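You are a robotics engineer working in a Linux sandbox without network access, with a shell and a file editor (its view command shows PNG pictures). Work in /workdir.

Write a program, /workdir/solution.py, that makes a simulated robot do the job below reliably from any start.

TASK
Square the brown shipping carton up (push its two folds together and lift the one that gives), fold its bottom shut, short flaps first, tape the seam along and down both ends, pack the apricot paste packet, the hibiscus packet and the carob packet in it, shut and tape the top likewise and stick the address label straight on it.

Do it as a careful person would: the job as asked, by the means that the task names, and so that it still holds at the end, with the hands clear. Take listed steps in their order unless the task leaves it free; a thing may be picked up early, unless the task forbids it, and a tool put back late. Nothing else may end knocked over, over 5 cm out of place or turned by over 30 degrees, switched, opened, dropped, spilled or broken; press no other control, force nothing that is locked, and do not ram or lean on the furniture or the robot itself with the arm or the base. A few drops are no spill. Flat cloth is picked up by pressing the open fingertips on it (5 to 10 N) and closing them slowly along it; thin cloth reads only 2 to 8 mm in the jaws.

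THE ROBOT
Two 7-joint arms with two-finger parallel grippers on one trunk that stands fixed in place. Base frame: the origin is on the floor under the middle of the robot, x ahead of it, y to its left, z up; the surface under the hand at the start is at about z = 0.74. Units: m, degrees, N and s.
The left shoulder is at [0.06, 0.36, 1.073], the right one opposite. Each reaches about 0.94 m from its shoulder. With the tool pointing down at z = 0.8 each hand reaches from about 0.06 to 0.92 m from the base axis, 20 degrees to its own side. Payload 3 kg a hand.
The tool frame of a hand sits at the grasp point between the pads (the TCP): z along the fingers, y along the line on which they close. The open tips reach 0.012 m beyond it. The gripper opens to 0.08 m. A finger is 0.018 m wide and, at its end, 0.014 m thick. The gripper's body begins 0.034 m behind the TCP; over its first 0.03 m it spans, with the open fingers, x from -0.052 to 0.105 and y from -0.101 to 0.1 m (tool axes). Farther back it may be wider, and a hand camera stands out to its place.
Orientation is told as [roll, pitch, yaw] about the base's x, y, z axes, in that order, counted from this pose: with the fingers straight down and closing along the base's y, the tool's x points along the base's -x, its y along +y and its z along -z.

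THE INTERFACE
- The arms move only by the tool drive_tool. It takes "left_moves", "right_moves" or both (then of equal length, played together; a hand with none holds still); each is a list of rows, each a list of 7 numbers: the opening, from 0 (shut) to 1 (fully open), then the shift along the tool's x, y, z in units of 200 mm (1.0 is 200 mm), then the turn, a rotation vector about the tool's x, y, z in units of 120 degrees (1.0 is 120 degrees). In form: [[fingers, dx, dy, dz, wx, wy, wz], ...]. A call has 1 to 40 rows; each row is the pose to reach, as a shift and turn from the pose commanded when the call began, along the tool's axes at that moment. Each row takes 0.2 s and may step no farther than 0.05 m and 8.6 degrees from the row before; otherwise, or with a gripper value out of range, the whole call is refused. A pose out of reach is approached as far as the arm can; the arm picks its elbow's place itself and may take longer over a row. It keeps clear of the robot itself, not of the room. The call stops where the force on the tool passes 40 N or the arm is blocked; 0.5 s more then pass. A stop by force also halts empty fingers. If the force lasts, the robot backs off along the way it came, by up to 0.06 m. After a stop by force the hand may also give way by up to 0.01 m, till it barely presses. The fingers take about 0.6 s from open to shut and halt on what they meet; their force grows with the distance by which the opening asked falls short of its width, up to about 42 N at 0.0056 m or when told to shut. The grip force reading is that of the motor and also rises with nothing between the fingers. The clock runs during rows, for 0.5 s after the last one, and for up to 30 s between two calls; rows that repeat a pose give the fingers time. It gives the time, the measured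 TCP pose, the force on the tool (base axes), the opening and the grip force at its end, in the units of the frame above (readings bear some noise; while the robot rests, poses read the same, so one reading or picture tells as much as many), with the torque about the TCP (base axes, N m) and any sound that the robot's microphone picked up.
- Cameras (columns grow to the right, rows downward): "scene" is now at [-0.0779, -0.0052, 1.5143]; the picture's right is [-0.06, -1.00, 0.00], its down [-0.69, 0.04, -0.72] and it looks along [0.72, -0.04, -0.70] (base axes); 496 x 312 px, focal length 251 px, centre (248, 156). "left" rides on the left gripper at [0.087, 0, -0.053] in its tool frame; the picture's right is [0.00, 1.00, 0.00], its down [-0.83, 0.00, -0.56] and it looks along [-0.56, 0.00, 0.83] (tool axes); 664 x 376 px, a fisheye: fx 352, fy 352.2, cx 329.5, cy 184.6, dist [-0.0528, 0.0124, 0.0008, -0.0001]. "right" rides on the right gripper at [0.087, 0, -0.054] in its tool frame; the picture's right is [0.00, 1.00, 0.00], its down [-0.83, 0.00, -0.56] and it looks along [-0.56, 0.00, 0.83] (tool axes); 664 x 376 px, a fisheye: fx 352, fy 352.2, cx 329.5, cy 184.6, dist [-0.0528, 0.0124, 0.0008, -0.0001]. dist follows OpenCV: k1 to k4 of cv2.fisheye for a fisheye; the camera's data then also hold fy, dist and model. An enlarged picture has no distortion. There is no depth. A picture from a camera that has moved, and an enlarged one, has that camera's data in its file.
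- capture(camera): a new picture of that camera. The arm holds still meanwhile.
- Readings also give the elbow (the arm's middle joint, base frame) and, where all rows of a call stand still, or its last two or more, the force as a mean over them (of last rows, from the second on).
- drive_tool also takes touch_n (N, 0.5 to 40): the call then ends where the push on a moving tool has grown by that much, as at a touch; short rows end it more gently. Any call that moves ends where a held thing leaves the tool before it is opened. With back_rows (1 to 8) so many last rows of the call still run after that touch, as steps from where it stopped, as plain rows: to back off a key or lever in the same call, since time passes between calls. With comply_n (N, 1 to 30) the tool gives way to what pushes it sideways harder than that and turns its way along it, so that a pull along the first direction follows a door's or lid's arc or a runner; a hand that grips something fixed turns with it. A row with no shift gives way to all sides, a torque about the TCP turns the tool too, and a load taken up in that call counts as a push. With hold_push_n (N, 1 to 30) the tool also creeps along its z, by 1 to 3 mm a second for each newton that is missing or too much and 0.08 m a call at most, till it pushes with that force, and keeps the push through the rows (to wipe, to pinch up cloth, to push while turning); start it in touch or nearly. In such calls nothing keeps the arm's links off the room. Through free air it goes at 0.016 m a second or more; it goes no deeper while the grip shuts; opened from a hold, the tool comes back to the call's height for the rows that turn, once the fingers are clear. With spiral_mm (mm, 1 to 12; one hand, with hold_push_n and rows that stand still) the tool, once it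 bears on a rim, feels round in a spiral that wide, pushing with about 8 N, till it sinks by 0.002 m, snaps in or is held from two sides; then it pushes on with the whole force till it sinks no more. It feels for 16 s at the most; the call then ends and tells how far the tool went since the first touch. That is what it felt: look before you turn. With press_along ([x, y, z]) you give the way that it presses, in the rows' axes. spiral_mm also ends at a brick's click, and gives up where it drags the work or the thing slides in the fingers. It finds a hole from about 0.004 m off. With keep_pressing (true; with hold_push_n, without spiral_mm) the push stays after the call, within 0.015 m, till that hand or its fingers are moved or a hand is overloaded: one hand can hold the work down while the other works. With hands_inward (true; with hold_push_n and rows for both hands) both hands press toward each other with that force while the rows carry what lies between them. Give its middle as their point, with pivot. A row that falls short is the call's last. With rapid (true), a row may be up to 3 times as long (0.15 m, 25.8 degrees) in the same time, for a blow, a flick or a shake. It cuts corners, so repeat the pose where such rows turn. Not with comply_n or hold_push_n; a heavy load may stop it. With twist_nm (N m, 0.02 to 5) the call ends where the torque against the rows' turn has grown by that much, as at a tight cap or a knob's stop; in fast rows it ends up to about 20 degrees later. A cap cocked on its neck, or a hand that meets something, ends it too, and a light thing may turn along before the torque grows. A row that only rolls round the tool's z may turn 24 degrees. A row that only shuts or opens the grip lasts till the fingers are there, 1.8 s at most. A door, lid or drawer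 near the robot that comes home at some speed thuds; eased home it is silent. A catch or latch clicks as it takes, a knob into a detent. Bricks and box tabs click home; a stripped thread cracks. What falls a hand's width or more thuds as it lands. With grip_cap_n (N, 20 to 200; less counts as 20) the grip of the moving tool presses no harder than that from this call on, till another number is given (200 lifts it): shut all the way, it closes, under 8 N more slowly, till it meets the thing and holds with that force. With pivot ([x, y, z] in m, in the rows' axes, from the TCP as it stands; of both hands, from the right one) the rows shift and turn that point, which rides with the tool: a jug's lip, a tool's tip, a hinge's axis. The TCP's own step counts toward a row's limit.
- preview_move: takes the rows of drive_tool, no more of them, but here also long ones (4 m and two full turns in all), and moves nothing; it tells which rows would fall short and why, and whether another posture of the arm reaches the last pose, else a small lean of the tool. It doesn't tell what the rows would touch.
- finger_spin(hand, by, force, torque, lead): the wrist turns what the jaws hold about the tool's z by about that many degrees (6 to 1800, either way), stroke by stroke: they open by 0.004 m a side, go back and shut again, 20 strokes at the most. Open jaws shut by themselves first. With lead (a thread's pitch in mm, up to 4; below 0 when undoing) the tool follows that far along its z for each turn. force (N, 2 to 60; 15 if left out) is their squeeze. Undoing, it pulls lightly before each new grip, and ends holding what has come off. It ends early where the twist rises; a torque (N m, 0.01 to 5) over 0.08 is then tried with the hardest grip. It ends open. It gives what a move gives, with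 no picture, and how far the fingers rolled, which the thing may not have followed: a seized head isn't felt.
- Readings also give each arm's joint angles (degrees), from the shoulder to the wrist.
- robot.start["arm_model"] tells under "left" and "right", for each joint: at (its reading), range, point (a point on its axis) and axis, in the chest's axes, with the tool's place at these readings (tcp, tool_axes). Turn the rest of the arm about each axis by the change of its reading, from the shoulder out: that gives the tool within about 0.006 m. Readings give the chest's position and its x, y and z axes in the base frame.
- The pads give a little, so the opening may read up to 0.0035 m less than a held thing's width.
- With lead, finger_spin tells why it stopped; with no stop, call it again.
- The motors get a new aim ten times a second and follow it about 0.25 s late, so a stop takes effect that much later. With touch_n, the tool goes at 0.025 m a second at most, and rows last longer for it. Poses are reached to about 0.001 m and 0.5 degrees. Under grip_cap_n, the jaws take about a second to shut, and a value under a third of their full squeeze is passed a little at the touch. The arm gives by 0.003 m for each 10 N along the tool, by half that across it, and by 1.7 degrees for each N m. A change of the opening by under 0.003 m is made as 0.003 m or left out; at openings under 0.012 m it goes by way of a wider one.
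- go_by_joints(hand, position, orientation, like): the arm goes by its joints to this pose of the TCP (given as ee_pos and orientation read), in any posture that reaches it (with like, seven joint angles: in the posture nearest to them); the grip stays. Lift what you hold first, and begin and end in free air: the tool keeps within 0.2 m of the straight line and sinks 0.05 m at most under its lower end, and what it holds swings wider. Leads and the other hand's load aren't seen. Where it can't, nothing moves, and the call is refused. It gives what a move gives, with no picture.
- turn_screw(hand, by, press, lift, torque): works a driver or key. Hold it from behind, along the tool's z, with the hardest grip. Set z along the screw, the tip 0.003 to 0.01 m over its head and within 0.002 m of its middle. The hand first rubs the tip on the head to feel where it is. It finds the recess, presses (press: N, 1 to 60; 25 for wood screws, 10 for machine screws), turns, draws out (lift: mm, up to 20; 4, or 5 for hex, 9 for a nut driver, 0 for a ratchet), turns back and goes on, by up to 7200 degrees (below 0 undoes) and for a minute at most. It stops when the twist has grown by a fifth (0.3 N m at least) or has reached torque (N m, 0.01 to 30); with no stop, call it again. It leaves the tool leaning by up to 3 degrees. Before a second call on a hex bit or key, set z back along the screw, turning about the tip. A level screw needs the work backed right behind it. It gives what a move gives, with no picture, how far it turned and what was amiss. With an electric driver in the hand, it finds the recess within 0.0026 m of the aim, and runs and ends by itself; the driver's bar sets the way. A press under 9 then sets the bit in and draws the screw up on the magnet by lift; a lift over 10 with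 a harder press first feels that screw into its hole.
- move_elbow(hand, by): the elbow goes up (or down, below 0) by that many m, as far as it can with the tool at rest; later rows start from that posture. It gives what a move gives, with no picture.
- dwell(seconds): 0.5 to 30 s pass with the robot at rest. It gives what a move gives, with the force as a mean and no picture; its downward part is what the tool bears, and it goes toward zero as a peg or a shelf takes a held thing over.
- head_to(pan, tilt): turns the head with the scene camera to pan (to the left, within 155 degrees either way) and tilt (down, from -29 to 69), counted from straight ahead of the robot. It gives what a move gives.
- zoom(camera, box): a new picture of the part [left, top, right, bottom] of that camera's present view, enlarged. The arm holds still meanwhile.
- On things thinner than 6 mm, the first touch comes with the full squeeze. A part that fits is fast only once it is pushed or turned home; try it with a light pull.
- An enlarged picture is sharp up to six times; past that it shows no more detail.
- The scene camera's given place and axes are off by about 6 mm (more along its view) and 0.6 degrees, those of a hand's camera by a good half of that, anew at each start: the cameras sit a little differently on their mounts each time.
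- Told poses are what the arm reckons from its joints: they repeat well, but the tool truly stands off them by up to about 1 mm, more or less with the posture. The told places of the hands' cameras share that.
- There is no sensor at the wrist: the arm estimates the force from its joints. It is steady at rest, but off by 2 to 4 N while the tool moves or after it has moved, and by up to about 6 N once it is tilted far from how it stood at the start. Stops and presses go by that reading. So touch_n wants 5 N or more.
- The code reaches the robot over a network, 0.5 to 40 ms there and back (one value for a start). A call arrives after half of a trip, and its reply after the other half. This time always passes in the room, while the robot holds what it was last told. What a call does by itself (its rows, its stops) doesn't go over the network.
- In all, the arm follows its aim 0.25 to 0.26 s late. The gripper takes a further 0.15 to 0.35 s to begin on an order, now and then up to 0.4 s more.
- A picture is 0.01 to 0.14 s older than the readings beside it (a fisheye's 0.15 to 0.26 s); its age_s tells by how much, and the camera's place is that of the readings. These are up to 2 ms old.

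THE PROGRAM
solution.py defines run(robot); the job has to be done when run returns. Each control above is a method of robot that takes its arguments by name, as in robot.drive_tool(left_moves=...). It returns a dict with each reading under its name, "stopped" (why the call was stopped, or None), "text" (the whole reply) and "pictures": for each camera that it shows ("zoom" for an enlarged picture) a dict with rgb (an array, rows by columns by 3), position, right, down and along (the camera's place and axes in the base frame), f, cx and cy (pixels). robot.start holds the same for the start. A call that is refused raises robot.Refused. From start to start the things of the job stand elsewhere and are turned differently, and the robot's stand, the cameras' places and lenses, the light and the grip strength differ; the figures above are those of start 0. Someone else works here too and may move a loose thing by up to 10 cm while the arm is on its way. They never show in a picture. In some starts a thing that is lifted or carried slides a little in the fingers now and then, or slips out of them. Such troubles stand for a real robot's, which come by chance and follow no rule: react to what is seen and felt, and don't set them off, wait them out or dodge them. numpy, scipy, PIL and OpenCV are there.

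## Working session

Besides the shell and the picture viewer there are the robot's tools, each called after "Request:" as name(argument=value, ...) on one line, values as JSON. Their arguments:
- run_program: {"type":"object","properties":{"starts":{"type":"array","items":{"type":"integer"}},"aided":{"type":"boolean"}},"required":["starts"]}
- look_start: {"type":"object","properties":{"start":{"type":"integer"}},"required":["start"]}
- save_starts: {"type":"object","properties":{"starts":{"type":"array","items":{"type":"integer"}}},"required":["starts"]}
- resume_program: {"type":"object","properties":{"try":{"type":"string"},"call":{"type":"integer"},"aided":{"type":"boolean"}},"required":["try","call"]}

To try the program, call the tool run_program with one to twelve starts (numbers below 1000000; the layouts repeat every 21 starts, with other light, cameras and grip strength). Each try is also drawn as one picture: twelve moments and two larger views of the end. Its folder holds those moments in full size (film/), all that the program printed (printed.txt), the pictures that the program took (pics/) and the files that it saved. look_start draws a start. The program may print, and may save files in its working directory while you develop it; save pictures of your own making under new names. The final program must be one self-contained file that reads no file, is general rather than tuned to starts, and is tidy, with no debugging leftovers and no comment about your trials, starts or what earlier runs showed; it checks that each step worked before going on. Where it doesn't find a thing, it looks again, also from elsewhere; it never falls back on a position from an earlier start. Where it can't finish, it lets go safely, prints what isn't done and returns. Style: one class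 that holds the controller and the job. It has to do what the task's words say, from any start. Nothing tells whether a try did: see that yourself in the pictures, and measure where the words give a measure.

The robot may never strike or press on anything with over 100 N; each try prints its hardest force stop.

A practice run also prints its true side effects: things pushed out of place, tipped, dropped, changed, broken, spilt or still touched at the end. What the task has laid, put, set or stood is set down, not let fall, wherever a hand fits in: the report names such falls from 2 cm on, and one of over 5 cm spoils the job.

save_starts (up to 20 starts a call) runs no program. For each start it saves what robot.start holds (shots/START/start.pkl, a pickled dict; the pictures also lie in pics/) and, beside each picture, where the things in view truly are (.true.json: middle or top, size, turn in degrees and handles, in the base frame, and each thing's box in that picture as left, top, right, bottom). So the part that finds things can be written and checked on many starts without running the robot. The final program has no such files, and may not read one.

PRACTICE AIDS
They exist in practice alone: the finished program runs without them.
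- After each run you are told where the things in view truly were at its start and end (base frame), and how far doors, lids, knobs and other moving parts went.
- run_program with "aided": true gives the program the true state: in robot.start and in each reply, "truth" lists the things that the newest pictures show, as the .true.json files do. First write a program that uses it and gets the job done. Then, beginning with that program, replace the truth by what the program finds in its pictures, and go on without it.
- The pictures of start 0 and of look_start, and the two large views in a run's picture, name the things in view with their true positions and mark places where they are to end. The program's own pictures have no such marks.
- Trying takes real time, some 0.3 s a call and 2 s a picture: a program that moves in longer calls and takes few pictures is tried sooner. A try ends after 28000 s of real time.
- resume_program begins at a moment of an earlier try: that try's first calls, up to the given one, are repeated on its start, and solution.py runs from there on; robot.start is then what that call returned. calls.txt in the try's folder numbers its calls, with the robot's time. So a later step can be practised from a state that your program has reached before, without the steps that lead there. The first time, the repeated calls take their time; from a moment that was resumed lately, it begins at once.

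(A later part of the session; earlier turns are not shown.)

Request:
run_program(starts=[0,2,8,4], aided=true)

```text
start 0: the program ran to its end; ended at 60 s after 28 calls; force stops 0; side effects: parcel is still touched; parcel right is still touched; parcel back is still touched; parcel left is still touched; picture: runs/043_start0/film.png
truly, at the start (base frame, m): brown shipping carton middle [0.688, 0.038, 0.742], turned -85.0 degrees; apricot paste packet middle [0.73, 0.441, 0.759], turned -1.0 degrees; brown shipping carton inside top [0.643, 0.034, 0.813], turned -85.0 degrees; hibiscus packet middle [0.729, 0.356, 0.764], turned -1.0 degrees; carob packet middle [0.727, 0.271, 0.762], turned -1.0 degrees; address label middle [0.637, -0.451, 0.815], turned -73.0 degrees; brown shipping carton back wall middle [0.7, -0.102, 0.751], turned to 178.0 degrees (shut 90.0, open 0.0); brown shipping carton back bottom flap middle [0.614, -0.109, 0.751], turned to 0.0 degrees (shut 90.0, open 0.0); brown shipping carton back top flap middle [0.786, -0.094, 0.751], turned to 0.0 degrees (shut 90.0, open 0.0); packet tray middle [0.729, 0.356, 0.746], turned -91.0 degrees; brown shipping carton front bottom flap middle [0.602, 0.03, 0.742], turned to 0.0 degrees (shut 90.0, open 0.0); brown shipping carton left wall middle [0.685, 0.073, 0.748], turned to 2.0 degrees (shut 90.0, open 0.0); brown shipping carton front top flap middle [0.774, 0.045, 0.742], turned to 0.0 degrees (shut 90.0, open 0.0); brown shipping carton left bottom flap middle [0.603, 0.066, 0.748], turned to 0.0 degrees (shut 90.0, open 0.0); label feeder middle [0.662, -0.443, 0.777], turned -73.0 degrees; brown shipping carton left top flap middle [0.767, 0.08, 0.748],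 turned to 0.0 degrees (shut 90.0, open 0.0)
truly, at the end (base frame, m): apricot paste packet middle [0.73, 0.441, 0.759], turned -1.0 degrees; brown shipping carton inside top [0.646, 0.03, 0.813], turned -85.0 degrees; hibiscus packet middle [0.729, 0.356, 0.764], turned -1.0 degrees; carob packet middle [0.727, 0.271, 0.762], turned -1.0 degrees; address label middle [0.637, -0.451, 0.815], turned -73.0 degrees; brown shipping carton left wall middle [0.687, 0.069, 0.748], turned to 2.2 degrees (shut 90.0, open 0.0); brown shipping carton right wall middle [0.707, -0.14, 0.744], turned to 2.2 degrees (shut 90.0, open 0.0); brown shipping carton left bottom flap middle [0.605, 0.061, 0.748], turned to 0.0 degrees (shut 90.0, open 0.0); brown shipping carton right bottom flap middle [0.625, -0.148, 0.744], turned to -0.0 degrees (shut 90.0, open 0.0); brown shipping carton back wall middle [0.704, -0.105, 0.751], turned to 177.8 degrees (shut 90.0, open 0.0); brown shipping carton right top flap middle [0.789, -0.132, 0.744], turned to -0.0 degrees (shut 90.0, open 0.0); brown shipping carton left top flap middle [0.769, 0.077, 0.748], turned to 0.0 degrees (shut 90.0, open 0.0); brown shipping carton front bottom flap middle [0.604, 0.026, 0.742], turned to 0.0 degrees (shut 90.0, open 0.0); brown shipping carton back bottom flap middle [0.618, -0.113, 0.751], turned to 0.0 degrees (shut 90.0, open 0.0); brown shipping carton back top flap middle [0.79, -0.097, 0.751], turned to 0.0 degrees (shut 90.0, open 0.0); brown shipping carton front top flap middle [0.776, 0.042, 0.742], turned to 0.0 degrees (shut 90.0, open 0.0)
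truly, parts that move: brown shipping carton back wall turns from 90 (shut) to 0 (open) degrees: 178 at the start, 177.8 to 178 on the way, 177.8 at the end; brown shipping carton back bottom flap turns from 90 (shut) to 0 (open) degrees: 0 at the start, 0 to 0 on the way, 0 at the end; brown shipping carton back top flap turns from 90 (shut) to 0 (open) degrees: 0 at the start, 0 to 0 on the way, 0 at the end; brown shipping carton front bottom flap turns from 90 (shut) to 0 (open) degrees: 0 at the start, 0 to 0 on the way, 0 at the end; brown shipping carton left wall turns from 90 (shut) to 0 (open) degrees: 2 at the start, 2 to 2.2 on the way, 2.2 at the end; brown shipping carton front top flap turns from 90 (shut) to 0 (open) degrees: 0 at the start, 0 to 0 on the way, 0 at the end; brown shipping carton left bottom flap turns from 90 (shut) to 0 (open) degrees: 0 at the start, 0 to 0 on the way, 0 at the end; brown shipping carton left top flap turns from 90 (shut) to 0 (open) degrees: 0 at the start, 0 to 0 on the way, 0 at the end
FAILED 2 square the carton up a hand fell short of its goal

start 2: the program ran to its end; ended at 58 s after 30 calls; force stops 0; side effects: parcel back is still touched; parcel back bottom is still touched; parcel back top is still touched; picture: runs/043_start2/film.png
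truly, at the start (base frame, m): brown shipping carton middle [0.753, 0.003, 0.742], turned -89.0 degrees; apricot paste packet middle [0.663, 0.355, 0.759], turned 5.0 degrees; brown shipping carton inside top [0.708, 0.002, 0.813], turned -89.0 degrees; hibiscus packet middle [0.67, 0.27, 0.764], turned 5.0 degrees; carob packet middle [0.677, 0.185, 0.762], turned 5.0 degrees; address label middle [0.703, -0.332, 0.815], turned -114.0 degrees; packet tray middle [0.67, 0.27, 0.746], turned -85.0 degrees; brown shipping carton back bottom flap middle [0.669, -0.138, 0.751], turned to 0.0 degrees (shut 90.0, open 0.0); label feeder middle [0.727, -0.342, 0.777], turned -114.0 degrees; brown shipping carton back wall middle [0.755, -0.137, 0.751], turned to 178.0 degrees (shut 90.0, open 0.0); brown shipping carton front bottom flap middle [0.666, 0.002, 0.742], turned to 0.0 degrees (shut 90.0, open 0.0); brown shipping carton left bottom flap middle [0.67, 0.037, 0.748], turned to 0.0 degrees (shut 90.0, open 0.0); red tape gun middle [0.871, 0.351, 0.769], turned -93.0 degrees; brown shipping carton left wall middle [0.752, 0.038, 0.748], turned to 2.0 degrees (shut 90.0, open 0.0); brown shipping carton back top flap middle [0.841, -0.135, 0.751], turned to 0.0 degrees (shut 90.0, open 0.0); brown shipping carton left top flap middle [0.834, 0.04, 0.748], turned to 0.0 degrees (shut 90.0, open 0.0)
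truly, at the end (base frame, m): apricot paste packet middle [0.663, 0.355, 0.759], turned 5.0 degrees; brown shipping carton inside top [0.747, 0.017, 0.813], turned -86.0 degrees; hibiscus packet middle [0.67, 0.27, 0.764], turned 5.0 degrees; carob packet middle [0.677, 0.185, 0.762], turned 5.0 degrees; address label middle [0.703, -0.332, 0.815], turned -114.0 degrees; brown shipping carton back wall middle [0.801, -0.12, 0.75], turned to 178.0 degrees (shut 90.0, open 0.0); brown shipping carton left wall middle [0.789, 0.055, 0.748], turned to 2.0 degrees (shut 90.0, open 0.0); brown shipping carton back top flap middle [0.887, -0.114, 0.75], turned to 0.0 degrees (shut 90.0, open 0.0); brown shipping carton front top flap middle [0.877, 0.026, 0.742], turned to 0.1 degrees (shut 90.0, open 0.0); brown shipping carton back bottom flap middle [0.714, -0.125, 0.75], turned to 0.0 degrees (shut 90.0, open 0.0); brown shipping carton front bottom flap middle [0.705, 0.014, 0.742], turned to 0.0 degrees (shut 90.0, open 0.0); brown shipping carton left top flap middle [0.871, 0.061, 0.748], turned to 0.0 degrees (shut 90.0, open 0.0); brown shipping carton right bottom flap middle [0.721, -0.16, 0.744], turned to -0.0 degrees (shut 90.0, open 0.0); brown shipping carton left bottom flap middle [0.706, 0.049, 0.748], turned to 0.0 degrees (shut 90.0, open 0.0); label feeder middle [0.727, -0.342, 0.777], turned -114.0 degrees; parcel leaflet middle [1.113, -0.03, 0.873], turned -74.0 degrees
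truly, parts that move: brown shipping carton back bottom flap turns from 90 (shut) to 0 (open) degrees: 0 at the start, 0 to 0 on the way, 0 at the end; brown shipping carton back wall turns from 90 (shut) to 0 (open) degrees: 178 at the start, 178 to 178 on the way, 178 at the end; brown shipping carton front bottom flap turns from 90 (shut) to 0 (open) degrees: 0 at the start, 0 to 0 on the way, 0 at the end; brown shipping carton left bottom flap turns from 90 (shut) to 0 (open) degrees: 0 at the start, 0 to 0 on the way, 0 at the end; brown shipping carton left wall turns from 90 (shut) to 0 (open) degrees: 2 at the start, 2 to 2 on the way, 2 at the end; brown shipping carton back top flap turns from 90 (shut) to 0 (open) degrees: 0 at the start, 0 to 0 on the way, 0 at the end; brown shipping carton left top flap turns from 90 (shut) to 0 (open) degrees: 0 at the start, 0 to 0 on the way, 0 at the end; brown shipping carton right bottom flap turns from 90 (shut) to 0 (open) degrees: -0 at the start, -0 to -0 on the way, -0 at the end
FAILED 2 square the carton up a hand fell short of its goal

start 8: the program ran to its end; ended at 75 s after 39 calls; force stops 1, the hardest at 40 N; side effects: parcel is still touched; parcel back is still touched; parcel left is still touched; picture: runs/043_start8/film.png
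truly, at the start (base frame, m): brown shipping carton middle [0.694, -0.052, 0.742], turned -64.0 degrees; apricot paste packet middle [0.717, 0.362, 0.759], turned -24.0 degrees; brown shipping carton inside top [0.654, -0.071, 0.813], turned -64.0 degrees; hibiscus packet middle [0.683, 0.284, 0.764], turned -24.0 degrees; carob packet middle [0.648, 0.206, 0.762], turned -24.0 degrees; address label middle [0.674, -0.449, 0.815], turned -74.0 degrees; packet tray middle [0.683, 0.284, 0.746], turned -114.0 degrees; brown shipping carton back bottom flap middle [0.678, -0.215, 0.751], turned to 0.0 degrees (shut 90.0, open 0.0); brown shipping carton front bottom flap middle [0.617, -0.089, 0.742], turned to 0.0 degrees (shut 90.0, open 0.0); brown shipping carton left bottom flap middle [0.605, -0.056, 0.748], turned to 0.0 degrees (shut 90.0, open 0.0); brown shipping carton back wall middle [0.755, -0.178, 0.751], turned to 178.0 degrees (shut 90.0, open 0.0); brown shipping carton left wall middle [0.679, -0.02, 0.748], turned to 2.0 degrees (shut 90.0, open 0.0); label feeder middle [0.699, -0.442, 0.777], turned -74.0 degrees; brown shipping carton back top flap middle [0.833, -0.14, 0.751], turned to 0.0 degrees (shut 90.0, open 0.0); brown shipping carton front top flap middle [0.772, -0.014, 0.742], turned to 0.0 degrees (shut 90.0, open 0.0); brown shipping carton left top flap middle [0.753, 0.016, 0.748], turned to 0.0 degrees (shut 90.0, open 0.0)
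truly, at the end (base frame, m): brown shipping carton middle [0.706, -0.047, 0.742], turned -71.0 degrees; apricot paste packet middle [0.717, 0.362, 0.759], turned -24.0 degrees; brown shipping carton inside top [0.664, -0.062, 0.813], turned -71.0 degrees; hibiscus packet middle [0.683, 0.284, 0.764], turned -24.0 degrees; carob packet middle [0.648, 0.206, 0.762], turned -24.0 degrees; address label middle [0.674, -0.449, 0.815], turned -74.0 degrees; brown shipping carton left wall middle [0.694, -0.014, 0.748], turned to 2.0 degrees (shut 90.0, open 0.0); brown shipping carton left bottom flap middle [0.616, -0.041, 0.748], turned to 0.0 degrees (shut 90.0, open 0.0); brown shipping carton right bottom flap middle [0.684, -0.24, 0.744], turned to 0.0 degrees (shut 90.0, open 0.0); brown shipping carton left top flap middle [0.773, 0.012, 0.748], turned to 0.0 degrees (shut 90.0, open 0.0); brown shipping carton back wall middle [0.751, -0.18, 0.751], turned to 178.0 degrees (shut 90.0, open 0.0); brown shipping carton front bottom flap middle [0.624, -0.075, 0.742], turned to 0.1 degrees (shut 90.0, open 0.0); brown shipping carton back bottom flap middle [0.669, -0.208, 0.751], turned to 0.0 degrees (shut 90.0, open 0.0); brown shipping carton front top flap middle [0.788, -0.02, 0.742], turned to 0.1 degrees (shut 90.0, open 0.0); brown shipping carton back top flap middle [0.832, -0.152, 0.751], turned to 0.0 degrees (shut 90.0, open 0.0); label feeder middle [0.699, -0.442, 0.777], turned -74.0 degrees
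truly, parts that move: brown shipping carton back bottom flap turns from 90 (shut) to 0 (open) degrees: 0 at the start, 0 to 0 on the way, 0 at the end; brown shipping carton front bottom flap turns from 90 (shut) to 0 (open) degrees: 0 at the start, 0 to 0.1 on the way, 0.1 at the end; brown shipping carton left bottom flap turns from 90 (shut) to 0 (open) degrees: 0 at the start, 0 to 0 on the way, 0 at the end; brown shipping carton back wall turns from 90 (shut) to 0 (open) degrees: 178 at the start, 178 to 178 on the way, 178 at the end; brown shipping carton left wall turns from 90 (shut) to 0 (open) degrees: 2 at the start, 2 to 2 on the way, 2 at the end; brown shipping carton back top flap turns from 90 (shut) to 0 (open) degrees: 0 at the start, 0 to 0 on the way, 0 at the end; brown shipping carton front top flap turns from 90 (shut) to 0 (open) degrees: 0 at the start, 0 to 0.1 on the way, 0.1 at the end; brown shipping carton left top flap turns from 90 (shut) to 0 (open) degrees: 0 at the start, 0 to 0 on the way, 0 at the end
FAILED 2 square the carton up stopped in row 7 (left hand): the force on the tool passed its limit at 40 N (the readings are from after the stop); the commanded pose is now the measured one

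start 4: the program ran to its end; ended at 40 s after 22 calls; force stops 0; side effects: none; picture: runs/043_start4/film.png
truly, at the start (base frame, m): brown shipping carton middle [0.562, 0.435, 0.742], turned -45.0 degrees; apricot paste packet middle [0.277, 0.714, 0.759], turned 42.0 degrees; brown shipping carton inside top [0.53, 0.404, 0.813], turned -45.0 degrees; hibiscus packet middle [0.334, 0.651, 0.764], turned 42.0 degrees; carob packet middle [0.391, 0.588, 0.762], turned 42.0 degrees; address label middle [0.824, 0.167, 0.815], turned -58.0 degrees; brown shipping carton left bottom flap middle [0.479, 0.402, 0.748], turned to 0.0 degrees (shut 90.0, open 0.0); packet tray middle [0.334, 0.651, 0.746], turned -48.0 degrees; brown shipping carton left wall middle [0.537, 0.46, 0.748], turned to 2.0 degrees (shut 90.0, open 0.0); brown shipping carton front bottom flap middle [0.501, 0.374, 0.742], turned to 0.0 degrees (shut 90.0, open 0.0); brown shipping carton left top flap middle [0.595, 0.519, 0.748], turned to 0.0 degrees (shut 90.0, open 0.0); brown shipping carton front top flap middle [0.623, 0.497, 0.742], turned to 0.0 degrees (shut 90.0, open 0.0); red tape gun middle [0.459, 0.831, 0.769], turned -59.0 degrees; brown shipping carton back bottom flap middle [0.6, 0.275, 0.751], turned to 0.0 degrees (shut 90.0, open 0.0); brown shipping carton right bottom flap middle [0.628, 0.253, 0.744], turned to -0.0 degrees (shut 90.0, open 0.0); brown shipping carton back wall middle [0.661, 0.337, 0.751], turned to 178.0 degrees (shut 90.0, open 0.0)
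truly, at the end (base frame, m): brown shipping carton middle [0.562, 0.435, 0.742], turned -45.0 degrees; apricot paste packet middle [0.277, 0.714, 0.759], turned 42.0 degrees; brown shipping carton inside top [0.53, 0.404, 0.813], turned -45.0 degrees; hibiscus packet middle [0.334, 0.651, 0.764], turned 42.0 degrees; carob packet middle [0.391, 0.588, 0.762], turned 42.0 degrees; address label middle [0.824, 0.167, 0.815], turned -58.0 degrees; packet tray middle [0.334, 0.651, 0.746], turned -48.0 degrees; red tape gun middle [0.459, 0.831, 0.769], turned -59.0 degrees; brown shipping carton left wall middle [0.537, 0.46, 0.748], turned to 2.0 degrees (shut 90.0, open 0.0); brown shipping carton left top flap middle [0.595, 0.519, 0.748], turned to 0.0 degrees (shut 90.0, open 0.0); brown shipping carton left bottom flap middle [0.479, 0.402, 0.748], turned to 0.0 degrees (shut 90.0, open 0.0)
truly, parts that move: brown shipping carton left bottom flap turns from 90 (shut) to 0 (open) degrees: 0 at the start, 0 to 0 on the way, 0 at the end; brown shipping carton left wall turns from 90 (shut) to 0 (open) degrees: 2 at the start, 2 to 2 on the way, 2 at the end; brown shipping carton front bottom flap turns from 90 (shut) to 0 (open) degrees: 0 at the start, 0 to 0 on the way, 0 at the end; brown shipping carton left top flap turns from 90 (shut) to 0 (open) degrees: 0 at the start, 0 to 0 on the way, 0 at the end; brown shipping carton front top flap turns from 90 (shut) to 0 (open) degrees: 0 at the start, 0 to 0 on the way, 0 at the end; brown shipping carton back bottom flap turns from 90 (shut) to 0 (open) degrees: 0 at the start, 0 to 0 on the way, 0 at the end; brown shipping carton right bottom flap turns from 90 (shut) to 0 (open) degrees: -0 at the start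, -0 to -0 on the way, -0 at the end; brown shipping carton back wall turns from 90 (shut) to 0 (open) degrees: 178 at the start, 178 to 178 on the way, 178 at the end
FAILED 1 measure the carton the carton has moved
```

```bash
cd /workdir && for s in 0 2 8 4; do echo == $s; sed -n '/STEP 1/,$p' runs/043_start$s/log.txt | grep -v "survey\|dw ||\|ca ||\|zo ||" | cut -c1-210 | tail -14; done
```

```text
== 0
#17 t38 measure_flat.measure_flat.approach dr | R[577 28 1020] F[-1 -0 -1] T[0.04 0.05 -0.18] o80.0 q[42 20 -5 100 3 61 98] || lw=2
#20 t40 measure_flat.measure_flat.see_carton.see_carton.park.rise dr | R[577 28 1070] F[0 1 -1] T[0.02 -0.02 -0.03] o80.0 q[42 17 -5 96 2 67 98] || lw=2
#21 t43 measure_flat.measure_flat.see_carton.see_carton.park.swing_to go | R[473 -287 1123] F[0 0 -1] T[-0.03 0.06 0.07] o80.0 q[6 -25 3 136 1 68 9] || 
   SEE flat_model [698 -33] [96] err [3.8 -1.6 0.6]
   FLAT [691 -35 276] skew [-7.2 -2.0 0.0] err [-3.4 -3.5 1.2]
STEP 2 square the carton up at call 22 t=43 skew [-7 -2 0]
   SEE flat_model [690 -35] [276] err [-3.9 -3.0 1.0]
   PLAN squaring_cost [695 -57 -88] [0.3 0.0 0.1 0.0]
#24 t51 square_up.approach.swing_to go | L[670 158 1070] F[-1 2 1] T[-0.21 -0.12 -0.15] o80.0 q[19 17 -0 96 -0 67 -66] || lw=2
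#25 t54 square_up.approach.swing_to go | R[711 -229 1070] F[-1 -1 -0] T[0.09 -0.11 -0.10] o80.0 q[9 20 1 92 8 68 -90] || lw=2
#26 t56 square_up.approach dr | L[670 157 794] F[2 -0 -1] T[-0.03 0.26 -0.13] o56.0 q[19 39 -0 105 1 35 -66] | R[710 -229 799] F[1 -1 -1] T[-0.07 0.12 -0.02] o56.0 q[7 42 3 100 10 38 -94] || lw=2
#27 t58 square_up dr | L[670 155 753] F[1 -0 1] T[0.06 0.04 -0.19] o56.0 q[19 44 -0 103 0 32 -66] | R[710 -227 759] F[0 -1 0] T[0.16 0.01 -0.04] o56.0 q[8 46 2 98 11 35 -95] || lw=2
#28 t60 square_up dr | L[673 147 753] F[-6 32 6] T[0.03 0.40 -0.82] o56.4 q[20 45 -0 101 -0 34 -65] | R[712 -220 760] F[3 -31 0] T[-0.07 -0.15 0.10] o56.1 q[10 47 2 98 10 35 -93] || lw=2
FAILED 2 RuntimeError('a hand fell short of its goal') | move:563 < square_up:874 < drive:1227
== 2
#22 t40 measure_flat.measure_flat.see_carton.see_carton.park.swing_to go | R[581 -137 1126] F[1 -0 0] T[0.17 0.04 0.13] o79.9 q[33 2 -10 109 3 70 56] || lw=2
#23 t42 measure_flat.measure_flat.see_carton.see_carton.park.swing_to go | R[466 -251 1123] F[1 -0 -0] T[0.09 0.08 0.20] o79.9 q[14 -24 1 136 0 68 15] || 
   SEE flat_model [765 -58] [93] err [10.5 8.6 1.5]
   FLAT [755 -68 271] skew [-10.2 -9.9 0.0] err [0.3 -1.3 -0.2]
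STEP 2 square the carton up at call 24 t=42 skew [-10 -10 0]
   SEE flat_model [755 -68] [272] err [0.9 -1.2 1.4]
   PLAN squaring_cost [817 -46 -83] [0.7 0.0 4.2 0.2]
#26 t49 square_up.lay_out.drag.approach.swing_to go | R[646 -183 1140] F[0 -1 -0] T[0.25 -0.05 0.11] o79.9 q[19 10 -4 96 6 76 61] || 
#27 t51 square_up.lay_out.drag.approach.swing_to go | R[755 -68 1070] F[1 -1 1] T[0.18 0.05 0.25] o79.9 q[33 44 -18 56 12 83 105] || lw=2
#28 t53 square_up.lay_out.drag.approach dr | R[755 -68 781] F[1 -0 1] T[0.11 -0.07 -0.02] o79.9 q[32 61 -14 69 16 53 103] || lw=2
#29 t55 square_up.lay_out.drag dr | R[756 -67 765] F[-5 -3 16] T[0.02 0.07 0.08] o79.9 q[32 63 -14 67 16 52 103] || lw=2
#30 t58 square_up.lay_out.drag dr | R[798 -50 765] F[-4 -1 16] T[0.20 0.21 0.10] o79.9 q[26 84 -12 26 13 70 105] || lw=2
   NOTE 30 ['right hand out of reach, approached as far as the arm can: row 10 (row 10: the arm is stretched; short by 0.004 m and 0.0 degrees)']
FAILED 2 RuntimeError('a hand fell short of its goal') | move:563 < drag:855 < lay_out:864 < square_up:868 < drive:1227
== 8
#28 t56 square_up.lay_out.drag dr | R[729 -112 764] F[3 -3 13] T[0.04 0.42 0.31] o79.6 q[20 53 1 84 -1 43 91] || lw=2 C[704 -43 742] y-71 t0
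#29 t58 square_up.lay_out.drag dr | R[725 -111 795] F[0 1 -1] T[-0.04 0.05 0.05] o80.0 q[20 49 0 86 -0 45 92] || lw=2 C[702 -43 742] y-71 t0
#30 t59 square_up.lay_out.see_carton.see_carton.park.rise dr | R[725 -112 1070] F[0 0 -1] T[0.02 -0.04 -0.07] o80.0 q[21 30 -0 76 0 74 92] || lw=2 C[702 -43 742] y-71 t0
#31 t61 square_up.lay_out.see_carton.see_carton.park.swing_to go | R[616 -209 1132] F[0 0 0] T[0.24 0.18 -0.08] o80.0 q[14 3 2 106 0 71 50] || lw=2 C[702 -43 742] y-71 t0
#32 t63 square_up.lay_out.see_carton.see_carton.park.swing_to go | R[474 -287 1123] F[0 -0 1] T[0.16 0.11 0.02] o80.0 q[8 -25 2 136 1 68 9] ||  C[702 -43 742] y-71 t0
   SEE flat_model [725 -112] [-71] err [0.0 -3.0 0.4]
#34 t66 square_up.approach.swing_to go | L[660 70 1070] F[1 2 -1] T[-0.27 0.26 -0.20] o80.0 q[25 21 1 90 -0 69 -45] || lw=2 C[702 -43 742] y-71 t0
#35 t67 square_up.approach.swing_to go | R[650 -282 1140] F[0 -0 1] T[0.10 0.02 -0.15] o80.0 q[4 7 2 99 4 75 41] || lw=2 C[702 -43 742] y-71 t0
#36 t69 square_up.approach.swing_to go | R[790 -297 1071] F[0 -1 1] T[0.20 0.06 -0.01] o80.0 q[4 38 -2 63 9 81 72] || lw=2 C[702 -43 742] y-71 t0
#37 t71 square_up.approach dr | L[661 71 793] F[0 2 -2] T[-0.22 0.10 -0.01] o56.2 q[26 43 0 99 -0 38 -45] | R[790 -295 797] F[1 -1 0] T[0.04 0.11 -0.07] o56.2 q[4 54 -1 76 11 53 68] || lw=2 C[702 -43 742] y-71 
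#38 t72 square_up dr | L[661 68 754] F[1 2 -0] T[-0.32 0.16 -0.16] o56.2 q[26 48 0 97 -0 35 -44] | R[789 -294 758] F[0 -0 1] T[0.09 -0.04 -0.18] o56.2 q[4 59 -1 74 11 50 67] || lw=2 C[702 -43 742] y-71 t0
#39 t75 square_up dr | L[667 61 753] F[0 4 -1] T[-0.42 0.14 -0.12] o55.8 q[26 49 0 93 -1 38 -44] | R[786 -290 761] F[0 -2 0] T[0.09 0.01 -0.10] o56.2 q[6 58 -2 76 11 49 69] || lw=2 C[706 -47 742] y-71 t0
   NOTE 39 ['stopped in row 7 (left hand): the force on the tool passed its limit at 40 N (the readings are from after the stop); the commanded pose is now the measured one']
FAILED 2 RuntimeError('stopped in row 7 (left hand): the force on the tool passed its limit at 40 N (the readings are from after the stop); the commanded pose is now the measured one') | move:563 < square_up:87
== 4
STEP 1 measure the carton at call 10 t=8 skew [0 0 0]
   SEE flat_model [601 379] [135] err [-10.8 -6.4 -0.0]
#12 t26 measure_flat.measure_flat.approach.swing_to go | L[525 266 1020] F[1 0 0] T[0.08 0.14 -0.05] o80.1 q[-16 -10 27 137 5 52 99] || lw=2 C[562 435 742] y-45 t0
#13 t27 measure_flat.measure_flat.approach dr | L[524 266 1020] F[1 -0 0] T[0.19 0.11 -0.04] o80.1 q[-16 -10 27 137 6 52 99] || lw=2 C[562 435 742] y-45 t0
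#16 t34 measure_flat.measure_flat.approach.swing_to go | L[517 486 1020] F[-0 -0 -1] T[0.10 -0.05 -0.09] o80.1 q[-7 -9 -8 137 -2 52 -102] || lw=2
#17 t34 measure_flat.measure_flat.approach dr | L[517 486 1020] F[-0 0 0] T[0.03 -0.11 -0.06] o80.1 q[-7 -9 -8 137 -1 52 -102] || lw=2
#20 t37 measure_flat.measure_flat.see_carton.see_carton.park.rise dr | L[517 486 1070] F[2 0 -1] T[0.17 0.22 -0.11] o80.1 q[-7 -12 -8 132 -2 60 -102] || lw=2 C[562 435 742] y-45 t0
#21 t40 measure_flat.measure_flat.see_carton.see_carton.park.swing_to go | L[404 601 1123] F[0 -0 -1] T[0.33 -0.09 -0.08] o80.1 q[-31 -24 -4 136 -1 69 12] || lw=2 C[562 435 742] y-45 t0
   SEE flat_model [603 383] [135] err [-8.0 -2.2 0.0]
FAILED 1 RuntimeError('the carton has moved') | measure_flat:819 < measure_flat:1217 < drive:1227
```

```bash
cd /workdir && sed -n '/def square/,/def [a-z]*_up\|def stand/p' old/c_steps.py | head -60; grep -n "drag" runs/043_start8/log.txt | cut -c1-200; grep PLAN runs/043_start8/log.txt; ls runs | head -50 | tr '\n' ' '
```

```text
    def square(self, a, u, run=0.08):
        """a: the middle of the fold on the table at the left; u: from there towards the other fold."""
        slanted = leaning(-u, 8)

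        def base(angle):
            return a + u * min(run, 2 * HALF_WIDE * (1 - cos(angle)))

        def stop(angle, push):
            lean = np.interp(angle, (40, 68), (0, 23))
            p, R = placing(base(angle) + push * u + (0.001 + 0.018 * sin(lean)) * Z, leaning(u, lean, -1), (-0.009, 0, 0.012))
            corner = p + R @ vec(-0.052, 0, -0.04) - base(angle)
            return p - u * max(0, corner @ u - corner[2] * cos(angle) / max(sin(angle), 0.01) + BOARD - push), R

        def fold(angle, push, press=0.0):
            corner = base(angle) + 2 * HALF_LONG * u + 2 * HALF_WIDE * (cos(angle) * u + sin(angle) * Z)
            return placing(corner - push * u + (0.004 + 0.004 * max(0, cos(angle)) - press) * Z, slanted, (0.009, 0, 0.012))

        self.approach({"left": (stop(0, -0.01)[0] + 0.04 * Z, stop(0, 0)[1], 0.7),
                       "right": (fold(0, -0.01)[0] + 0.04 * Z, slanted, 0.7)}, 0.95)
        self.move({"left": stop(0, -0.008), "right": fold(0, -0.008)}, step=0.012)
        self.move({"left": stop(0, 0.017), "right": fold(0, 0.017)}, step=0.004)
        arc = ((4, .017), (7, .016), (11, .012), (15, .008), (20, .005), (30, .003), (40, .002), (50, .002),
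               (60, .002), (68, .002), (75, .002))
        self.follow({"left": [stop(*s) for s in arc], "right": [fold(*s, 0.002 * (s[0] > 55)) for s in arc]}, step=0.007)
        self.log("at 75")
        arc = ((80, 0.005), (85, 0.008), (90, 0.008))
        self.follow({"left": [stop(s[0], 0.002) for s in arc], "right": [fold(s[0], 0.002, s[1]) for s in arc]}, step=0.005)
        self.log("pressed")
        self.shift({"left": 0.05 * Z - 0.03 * u})
        self.shift({"left": 0.17 * Z - 0.1 * u})
        self.log("free")
        self.follow({"right": [fold(angle, 0.002, 0.008 - (angle - 90) / 9000) for angle in range(95, 136, 5)]}, step=0.008)
        self.log("over")
        self.wait(5)
        self.log("held")
        self.follow({"right": [fold(angle, 0, -0.001) for angle in range(130, 79, -10)]}, step=0.012)
        self.shift({"right": 0.03 * Z + 0.02 * u})

    def tumble(self, start, end, k, end_k, half, outline, cone=50, lean=50):
        """Clamps the carton along k (towards the left hand) at start, turns its near side up and sets it down at end."""
        def clamp(angle, gap, lift=None):
            across = turn(Z, wrap(yaw_of(end_k) - yaw_of(k)) * angle / 90) @ k
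            d = -Z * cos(cone - angle) - left_of(across) * sin(cone - angle)
            depth = max(x * sin(angle) - z * cos(angle) for x, z in outline)
            centre = flat(start + (end - start) * angle / 90) + Z * (TABLE + depth + (lift or 0))
            return {hand: (*placing(centre - n * (half + gap), axes(n * sin(lean) + d * cos(lean), d * sin(lean) - n * cos(lean)),
                                    (-0.009, 0, 0.012)), 0.6) for hand, n in (("left", -across), ("right", across))}

        self.approach(clamp(0, 0.015))
        self.move(clamp(0, -0.005), step=0.004)
        self.log("clamped")
        ways = [clamp(angle, -0.005, 0.015) for angle in (0, 0, *range(6, 91, 6))]
        self.follow({hand: [way[hand] for way in ways] for hand in HANDS}, step=0.02)
        self.log("turned")
        self.move(clamp(90, -0.005, 0.0005), step=0.004)
        self.log("down")
        self.move(clamp(90, 0.02), step=0.005)

    def short_flaps(self, centre, k, rim):
        hinge = rim - BOARD
52:#24 t48 square_up.lay_out.drag.approach.swing_to go | R[616 -209 1131] F[-0 -1 1] T[0.12 0.03 -0.04] o80.0 q[7 3 9 106 -1 71 46] || lw=2 C[694 -52 742] y-64 t0
53:#25 t49 square_up.lay_out.drag.approach.swing_to go | R[726 -118 1071] F[0 0 0] T[0.08 0.07 -0.10] o80.0 q[19 30 2 76 -1 74 84] || lw=2 C[694 -52 742] y-64 t0
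54:#26 t52 square_up.lay_out.drag.approach dr | R[727 -117 780] F[0 0 2] T[0.06 0.02 -0.13] o80.0 q[18 51 2 85 -2 44 84] || lw=2 C[694 -52 742] y-64 t0
55:#27 t54 square_up.lay_out.drag dr | R[727 -116 764] F[-4 0 14] T[0.02 0.15 -0.08] o80.0 q[18 53 2 84 -2 43 84] || lw=2 C[695 -52 742] y-64 t0
56:#28 t56 square_up.lay_out.drag dr | R[729 -112 764] F[3 -3 13] T[0.04 0.42 0.31] o79.6 q[20 53 1 84 -1 43 91] || lw=2 C[704 -43 742] y-71 t0
57:#29 t58 square_up.lay_out.drag dr | R[725 -111 795] F[0 1 -1] T[-0.04 0.05 0.05] o80.0 q[20 49 0 86 -0 45 92] || lw=2 C[702 -43 742] y-71 t0
   PLAN bench_cost [669 -67 89] [0.0 0.0 0.0 0.0]
   PLAN dock_cost [670 -23 22] [0.2 0.2 0.3 0.3 0.2 0.3]
   PLAN squaring_cost [725 -112 -71] [0.2 0.0 0.0 0.1]
002_start0 004_start0 005_start0 006_start0 007_start0 008_start0 009_start0 010_start0 011_start0 012_start0 013_start0 014_start0 015_start0 016_start0 017_start0 018_start0 019_start0 020_start0 021_start0 022_start0 023_start0 024_start0 025_start0 026_start0 027_start0 028_start0 029_start0 030_start0 031_start0 032_start0 033_start0 034_start0 035_start0 036_start0 037_start0 038_start0 039_start0 040_start0 041_start0 042_start0 042_start1 042_start10 042_start16 042_start2 042_start3 042_start4 042_start5 042_start6 042_start7 042_start8 
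```

```bash
cd /workdir && ls runs/005_start0 runs/012_start0 | tr '\n' ' '; for r in 002 004 005 006 007 008; do echo == $r; f=runs/${r}_start0/log.txt; [ -f $f ] || f=runs/${r}_start0/printed.txt; head -24 $f | cut -c1-200; done
```

```text
runs/005_start0: calls.txt film film.png pics printed.txt solution.py  runs/012_start0: calls.txt film film.png log.txt pics printed.txt solution.py == 002
[{'name': 'brown shipping carton', 'centre': [0.688, 0.038, 0.742], 'size': [0.21, 0.101, 0.004], 'yaw': -85.0, 'tilt': 0, 'foot_top_z': [0.74, 0.743]}, {'name': 'apricot paste packet', 'centre': [0.7
time: 2.4
left_ee_pos: [0.4998, 0.4495, 1.1501]
left_orientation: [0.1, 0.0, 0.0]
left_wrist_force: [1.2, -0.5, -1.3]
left_torque: [-0.02, 0.02, -0.1]
left_opening: 0.08
left_grip_force: 0.1
left_joint angles: [-4.9, -20.1, -5.8, 128.1, -2.2, 71.8, -9.7]
left_elbow: [0.0279, 0.3661, 1.3978]
right_ee_pos: [0.4996, -0.4501, 1.1501]
right_orientation: [0.2, -0.1, 0.1]
right_wrist_force: [-0.7, 0.1, -0.9]
right_torque: [0.04, 0.16, 0.01]
right_opening: 0.08
right_grip_force: 0.0
right_joint angles: [-1.6, -20.2, -8.8, 128.1, -3.0, 71.8, -9.0]
right_elbow: [0.027, -0.3719, 1.3981]
left joints allow a turn about the tool's z of: [250.0, -130.0]
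right joints allow a turn about the tool's z of: [130.0, -250.0]
chest position: [0.0003, 0.0001, 1.073]
chest axes: [[1.0, 0.0, -0.0002], [0.0, 1.0, -0.0001], [0.0002, 0.0001, 1.0]]
head pan, tilt: [-3.5, 44.1]
dict_keys(['stopped', 'text', 'time', 'left_ee_pos', 'left_orientation', 'left_wrist_force', 'left_torque', 'left_opening', 'left_grip_force', 'left_joint angles', 'left_elbow', 'right_ee_pos', 'right
== 004
time: 2.4
left_ee_pos: [0.5503, 0.1002, 1.1496]
left_orientation: [0.2, 0.1, 0.1]
left_wrist_force: [1.1, 0.9, -1.5]
left_torque: [-0.09, -0.01, -0.02]
left_opening: 0.08
left_grip_force: 0.2
left_joint angles: [13.0, -1.2, 14.9, 108.2, 0.2, 73.1, 27.9]
left_elbow: [0.1259, 0.3229, 1.391]
right_ee_pos: [0.4998, -0.4498, 1.1501]
right_orientation: [0.1, -0.1, 0.1]
right_wrist_force: [-0.8, 0.3, -0.6]
right_torque: [0.0, 0.16, -0.01]
right_opening: 0.08
right_grip_force: 0.0
right_joint angles: [-1.6, -20.2, -8.9, 128.1, -3.0, 71.8, -9.0]
right_elbow: [0.027, -0.3719, 1.3981]
left joints allow a turn about the tool's z of: [230.0, -90.0]
right joints allow a turn about the tool's z of: [130.0, -250.0]
chest position: [0.0003, 0.0003, 1.073]
chest axes: [[1.0, -0.0001, -0.0002], [0.0001, 1.0, -0.0003], [0.0002, 0.0003, 1.0]]
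head pan, tilt: [-3.5, 44.1]
 t=6.2 stop= None
    left [0.4496, -0.0002, 1.1504] [99.0, 89.7, -170.9] F [4.0, 3.1, -2.0] T [-0.11, 0.14, -0.67] op 0.08 0.0 q [13.5, -12.2, 11.1, 142.9, 108.2, 73.2, 47.2]
== 005
above t=3 | L [676 172 860] F[1.4 1.6 -0.4] op80.0 T[-0.10 0.35 -0.32] o[0 40 95] q[3 32 8 110 56 42 60] | R [712 -236 860] F[-0.4 -1.2 -0.3] op80.0 T[0.16 -0.14 -0.20] o[-0 35 -85] q[1 38 3 98 42 54 
NOTE ['stopped in row 3 (left hand): the force on the tool passed its limit at 40 N (the readings are from after the ']
down t=5 | L [677 164 764] F[0.4 0.2 1.1] op80.0 T[0.01 0.21 -0.18] o[0 40 95] q[3 45 10 104 60 37 53] | R [712 -231 762] F[0.0 0.8 -2.1] op80.0 T[0.24 0.09 -0.23] o[-0 35 -85] q[0 49 5 94 44 48 55]
   T  lw=2 ltf=0 lbf=0 rbf=-0 bw=178 ftf=0 fbf=0 btf=0 bbf=0 | C [0.688, 0.038, 0.742] y-85.0 t0 | address label [0.637, -0.451, 0.815] y-73.0 t0
stop t=6 | L [678 156 756] F[2.7 0.8 0.1] op80.0 | R [711 -231 762] F[-0.1 0.8 -1.9] op80.0
push t=8 | L [678 159 757] F[2.0 2.6 0.1] op80.0 | R [710 -209 758] F[0.3 -6.2 1.1] op80.0
   T  lw=2 ltf=0 bw=178 rbf=-0 lbf=0 ftf=0 bbf=0 btf=0 fbf=0 | C [0.686, 0.045, 0.743] y-85.0 t1 | address label [0.637, -0.451, 0.815] y-73.0 t0
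th3 t=9 | L [678 156 757] F[2.6 0.0 0.1] op80.0 | R [708 -204 763] F[0.2 -0.4 -1.3] op80.0
   T  lw=2 ltf=0 bw=178 rbf=-0 lbf=0 ftf=0 bbf=0 btf=0 fbf=0 | C [0.686, 0.045, 0.742] y-85.0 t0 | address label [0.637, -0.451, 0.815] y-73.0 t0
th6 t=10 | L [678 156 757] F[2.1 0.1 0.2] op80.0 | R [708 -204 771] F[0.2 0.1 -3.0] op80.0
   T  lw=2 ltf=0 bw=178 rbf=-0 lbf=0 ftf=0 bbf=0 btf=0 fbf=0 | C [0.686, 0.045, 0.742] y-85.0 t0 | address label [0.637, -0.451, 0.815] y-73.0 t0
th10 t=10 | L [678 156 757] F[2.5 -0.3 -0.4] op80.0 | R [708 -203 781] F[0.1 -0.2 -2.0] op80.0
   T  lw=2 ltf=0 bw=178 lbf=0 rbf=-0 ftf=0 bbf=0 btf=0 fbf=0 | C [0.686, 0.045, 0.742] y-85.0 t0 | address label [0.637, -0.451, 0.815] y-73.0 t0
th15 t=11 | L [678 156 757] F[2.1 0.0 0.0] op80.0 | R [709 -200 793] F[0.2 0.0 -1.2] op80.0
   T  lw=2 ltf=0 bw=178 lbf=0 rbf=-0 ftf=0 btf=0 fbf=0 bbf=0 | C [0.686, 0.045, 0.742] y-85.0 t0 | address label [0.637, -0.451, 0.815] y-73.0 t0
th20 t=12 | L [678 156 757] F[1.7 -0.1 0.6] op79.9 | R [708 -196 805] F[0.3 -0.3 -0.7] op80.0
   T  lw=2 ltf=0 lbf=0 bw=178 rbf=-0 ftf=0 fbf=-0 bbf=0 btf=0 | C [0.686, 0.045, 0.742] y-85.0 t0 | address label [0.637, -0.451, 0.815] y-73.0 t0
th30 t=13 | L [678 156 757] F[2.4 -0.4 0.0] op80.0 | R [707 -186 827] F[0.0 -1.3 -1.3] op80.0
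   T  lw=2 ltf=0 lbf=0 bw=178 rbf=-0 ftf=0 fbf=-0 btf=0 bbf=0 | C [0.686, 0.045, 0.742] y-85.0 t0 | address label [0.637, -0.451, 0.815] y-73.0 t0
th40 t=14 | L [678 156 757] F[2.2 -0.5 -0.4] op80.0 | R [706 -172 846] F[0.4 -1.4 -1.1] op80.0
   T  lw=2 ltf=0 lbf=0 bw=178 rbf=-0 ftf=0 fbf=-0 btf=0 bbf=0 | C [0.686, 0.045, 0.742] y-85.0 t0 | address label [0.637, -0.451, 0.815] y-73.0 t0
th50 t=16 | L [678 156 757] F[2.3 -0.5 -0.8] op80.0 | R [704 -155 864] F[-0.8 -1.4 -1.9] op80.0
   T  lw=2 ltf=0 lbf=0 bw=178 ftf=0 fbf=-0 rbf=-0 btf=0 bbf=0 | C [0.686, 0.045, 0.742] y-85.0 t0 | address label [0.637, -0.451, 0.815] y-73.0 t0
th58 t=16 | L [678 156 757] F[2.5 -0.2 -0.6] op80.0 | R [703 -139 875] F[0.2 -0.8 -1.5] op80.0
== 006
above t=4 | L [676 172 860] F[1.3 1.9 0.0] op56.0 T[-0.11 0.35 -0.22] o[0 28 95] q[8 31 6 110 42 37 74] | R [708 -192 884] F[-0.9 -1.1 -0.5] op80.0 T[0.06 -0.07 -0.20] o[18 0 5] q[1 34 12 101 17 45 -6
down t=6 | L [677 164 756] F[1.0 1.1 1.0] op56.0 T[-0.03 0.10 -0.11] o[0 28 95] q[7 45 8 105 46 30 67] | R [708 -192 769] F[-0.8 -0.8 0.5] op80.0 T[0.14 -0.08 -0.07] o[18 0 5] q[2 47 12 98 17 36 -9]
stop t=7 | L [678 155 756] F[1.0 1.7 -0.4] op56.0 | R [708 -192 769] F[-1.1 -1.3 0.2] op80.0
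push t=10 | L [679 158 758] F[-1.0 8.2 3.9] op56.0 | R [706 -158 770] F[1.7 -10.4 -0.8] op80.0
   T  bw=178 lw=2 | C [0.687, 0.051, 0.742] y-85.0 t0
th3 t=11 | L [679 160 758] F[-1.4 9.7 4.7] op56.1 | R [706 -158 778] F[2.4 -10.7 -1.3] op80.0
   T  bw=178 lw=2 | C [0.688, 0.053, 0.744] y-85.0 t1
th6 t=12 | L [679 160 759] F[-0.5 9.4 4.4] op56.0 | R [706 -158 788] F[1.7 -10.2 -0.7] op80.0
   T  bw=178 lw=2 | C [0.687, 0.053, 0.746] y-85.0 t3
th10 t=13 | L [679 160 759] F[-1.0 10.1 4.9] op56.0 | R [706 -159 800] F[1.4 -10.2 -1.2] op80.0
   T  bw=178 lw=2 | C [0.688, 0.054, 0.749] y-85.0 t4
th15 t=14 | L [679 160 759] F[-1.6 11.4 5.0] op56.0 | R [707 -160 814] F[2.1 -11.4 -0.3] op80.0
   T  bw=178 lw=2 | C [0.688, 0.054, 0.753] y-85.0 t6
th20 t=15 | L [680 161 759] F[-1.6 12.0 4.9] op56.1 | R [707 -161 829] F[2.1 -14.5 0.0] op80.0
   T  bw=178 lw=2 | C [0.688, 0.055, 0.756] y-85.0 t8
th30 t=16 | L [680 162 760] F[-1.3 13.8 6.4] op56.0 | R [708 -158 854] F[1.6 -17.3 1.0] op80.0
   T  bw=178 lw=2 | C [0.688, 0.059, 0.763] y-85.0 t12
th40 t=17 | L [680 164 761] F[-1.0 15.8 9.0] op56.0 | R [707 -148 876] F[3.2 -22.7 3.4] op80.0
   T  bw=178 lw=2 | C [0.688, 0.065, 0.769] y-85.0 t15
th50 t=18 | L [681 165 764] F[-1.4 19.0 12.9] op56.1 | R [707 -133 895] F[2.6 -26.5 7.5] op80.1
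   T  bw=178 lw=2 | C [0.688, 0.075, 0.775] y-85.0 t19
th58 t=19 | L [682 168 765] F[-1.3 24.0 15.3] op56.1 | R [708 -122 909] F[2.5 -34.9 12.3] op80.1
   T  bw=178 lw=2 | C [0.688, 0.081, 0.78] y-85.0 t21
off t=21 | L [680 155 762] F[3.1 4.2 10.2] op55.9 | R [704 -149 900] F[-1.6 0.1 -0.9] op80.0
== 007
--- [0, 0.001, 0, 0.001] t=5 | L [678 159 754] F[-1.1 1.0 0.5] op56.0 | R [711 -223 753] F[0.0 0.7 -1.1] op56.0
push lw=2.0 tilt=0 z=0.742 t=6 | L [678 151 753] F[-0.3 3.5 0.9] op56.0 | R [711 -215 753] F[0.0 -3.3 0.6] op56.0
push lw=2.0 tilt=0 z=0.742 t=7 | L [678 151 753] F[-0.6 7.9 1.3] op56.0 | R [710 -215 753] F[0.4 -6.7 0.7] op56.0
push lw=2.0 tilt=0 z=0.742 t=8 | L [679 151 753] F[-0.3 9.4 1.8] op56.1 | R [710 -215 753] F[0.9 -10.2 1.0] op56.0
lift lw=2.0 tilt=1 z=0.743 t=9 | L [679 151 753] F[-0.4 9.5 1.6] op56.1 | R [710 -215 757] F[1.7 -9.8 -1.2] op56.0
lift lw=2.0 tilt=2 z=0.745 t=10 | L [679 151 753] F[-0.8 10.8 1.9] op56.1 | R [710 -215 763] F[1.7 -9.7 -1.8] op56.0
lift lw=2.0 tilt=3 z=0.748 t=11 | L [679 151 753] F[-0.5 10.5 1.6] op56.1 | R [711 -214 773] F[1.0 -8.6 -2.0] op56.0
off lw=2.0 tilt=0 z=0.742 t=14 | L [677 164 753] F[0.7 0.2 -0.6] op56.0 | R [712 -227 753] F[0.3 0.1 -0.1] op56.0
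--- [10, 0.004, 10, 0.008] t=16 | L [676 161 755] F[-0.4 -0.3 0.7] op56.0 | R [710 -225 759] F[0.3 -0.2 -1.0] op56.0
push lw=2.0 tilt=0 z=0.742 t=18 | L [677 153 754] F[0.0 2.3 0.5] op56.0 | R [709 -217 759] F[-0.3 -2.6 -1.4] op56.0
push lw=2.0 tilt=0 z=0.742 t=19 | L [677 153 754] F[-0.1 5.1 0.6] op56.0 | R [710 -216 759] F[-0.5 -6.3 -1.4] op56.0
push lw=2.0 tilt=0 z=0.742 t=20 | L [677 153 754] F[-1.2 8.7 1.0] op56.0 | R [710 -217 759] F[-0.5 -9.0 -0.5] op56.0
lift lw=2.0 tilt=1 z=0.743 t=20 | L [677 153 754] F[-0.7 8.3 1.2] op56.0 | R [710 -216 763] F[0.4 -7.4 -3.1] op56.0
lift lw=2.0 tilt=1 z=0.744 t=22 | L [677 153 754] F[-0.9 8.8 0.8] op56.0 | R [710 -216 768] F[0.9 -8.4 -3.0] op56.0
lift lw=2.1 tilt=3 z=0.748 t=23 | L [677 153 754] F[-0.6 8.5 0.3] op56.0 | R [710 -216 779] F[0.6 -8.8 -1.6] op56.0
off lw=2.0 tilt=0 z=0.742 t=26 | L [676 165 754] F[1.2 0.4 -0.3] op56.0 | R [710 -229 758] F[-1.0 -0.2 -0.8] op56.0
--- [10, 0.004, -8, 0.001] t=29 | L [676 161 755] F[-0.3 1.4 0.9] op56.0 | R [709 -222 754] F[0.3 0.4 -0.9] op56.0
push lw=2.0 tilt=0 z=0.742 t=30 | L [677 154 755] F[-0.2 3.6 0.0] op56.0 | R [709 -214 754] F[-0.3 -3.9 -0.4] op56.0
push lw=2.0 tilt=0 z=0.742 t=31 | L [678 154 754] F[0.0 7.2 0.4] op56.0 | R [709 -214 754] F[0.5 -6.9 -0.5] op56.0
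push lw=2.0 tilt=0 z=0.742 t=32 | L [678 153 754] F[-0.8 9.4 0.8] op56.0 | R [709 -214 754] F[0.4 -9.9 -0.4] op56.0
lift lw=2.0 tilt=1 z=0.743 t=32 | L [678 153 754] F[-0.4 9.4 0.8] op56.0 | R [709 -214 757] F[0.7 -10.2 -1.7] op56.0
lift lw=2.0 tilt=2 z=0.745 t=34 | L [678 153 754] F[-0.8 9.2 0.6] op56.0 | R [709 -214 764] F[0.7 -9.7 -2.4] op56.0
lift lw=2.1 tilt=3 z=0.748 t=35 | L [678 153 754] F[-0.3 8.9 0.2] op56.0 | R [709 -213 774] F[-0.2 -10.4 -1.8] op56.0
off lw=2.0 tilt=0 z=0.742 t=38 | L [676 165 755] F[0.9 -0.2 -0.1] op56.0 | R [710 -225 754] F[-0.6 0.9 -1.7] op56.0
== 008
[0, 0.001, 0, 0.001] 2.0/0/15 2.0/0/20 2.0/0/24 2.0/0/30 lift 3.2/0/29 6.0/0/29 10.8/0/26 off 2.0/0/0
[10, 0.004, 10, 0.008] 2.0/0/14 2.0/0/21 2.1/0/24 2.2/0/30 lift 3.8/0/30 6.5/0/29 10.9/0/26 off 2.0/0/-0
[10, 0.004, -8, 0.001] 2.0/0/15 2.0/0/20 2.0/0/25 2.0/0/30 lift 2.0/0/29 2.1/1/30 10.0/0/27 off 2.0/0/-1
[20, 0.007, 20, 0.009] 2.1/0/10 2.1/0/12 2.1/0/16 2.0/0/18 lift 2.1/1/18 2.1/2/17 2.1/3/15 off 2.0/0/-0
[-8, 0.001, -8, 0.001] 2.0/0/15 2.0/0/20 2.0/0/25 2.0/0/30 lift 2.0/0/30 2.0/1/30 2.1/3/30 off 2.0/0/1
[-8, 0.001, 10, 0.008] 2.0/0/17 2.0/0/21 2.0/0/26 2.1/0/31 lift 3.7/0/31 6.3/0/30 11.1/0/28 off 2.0/0/-1
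```

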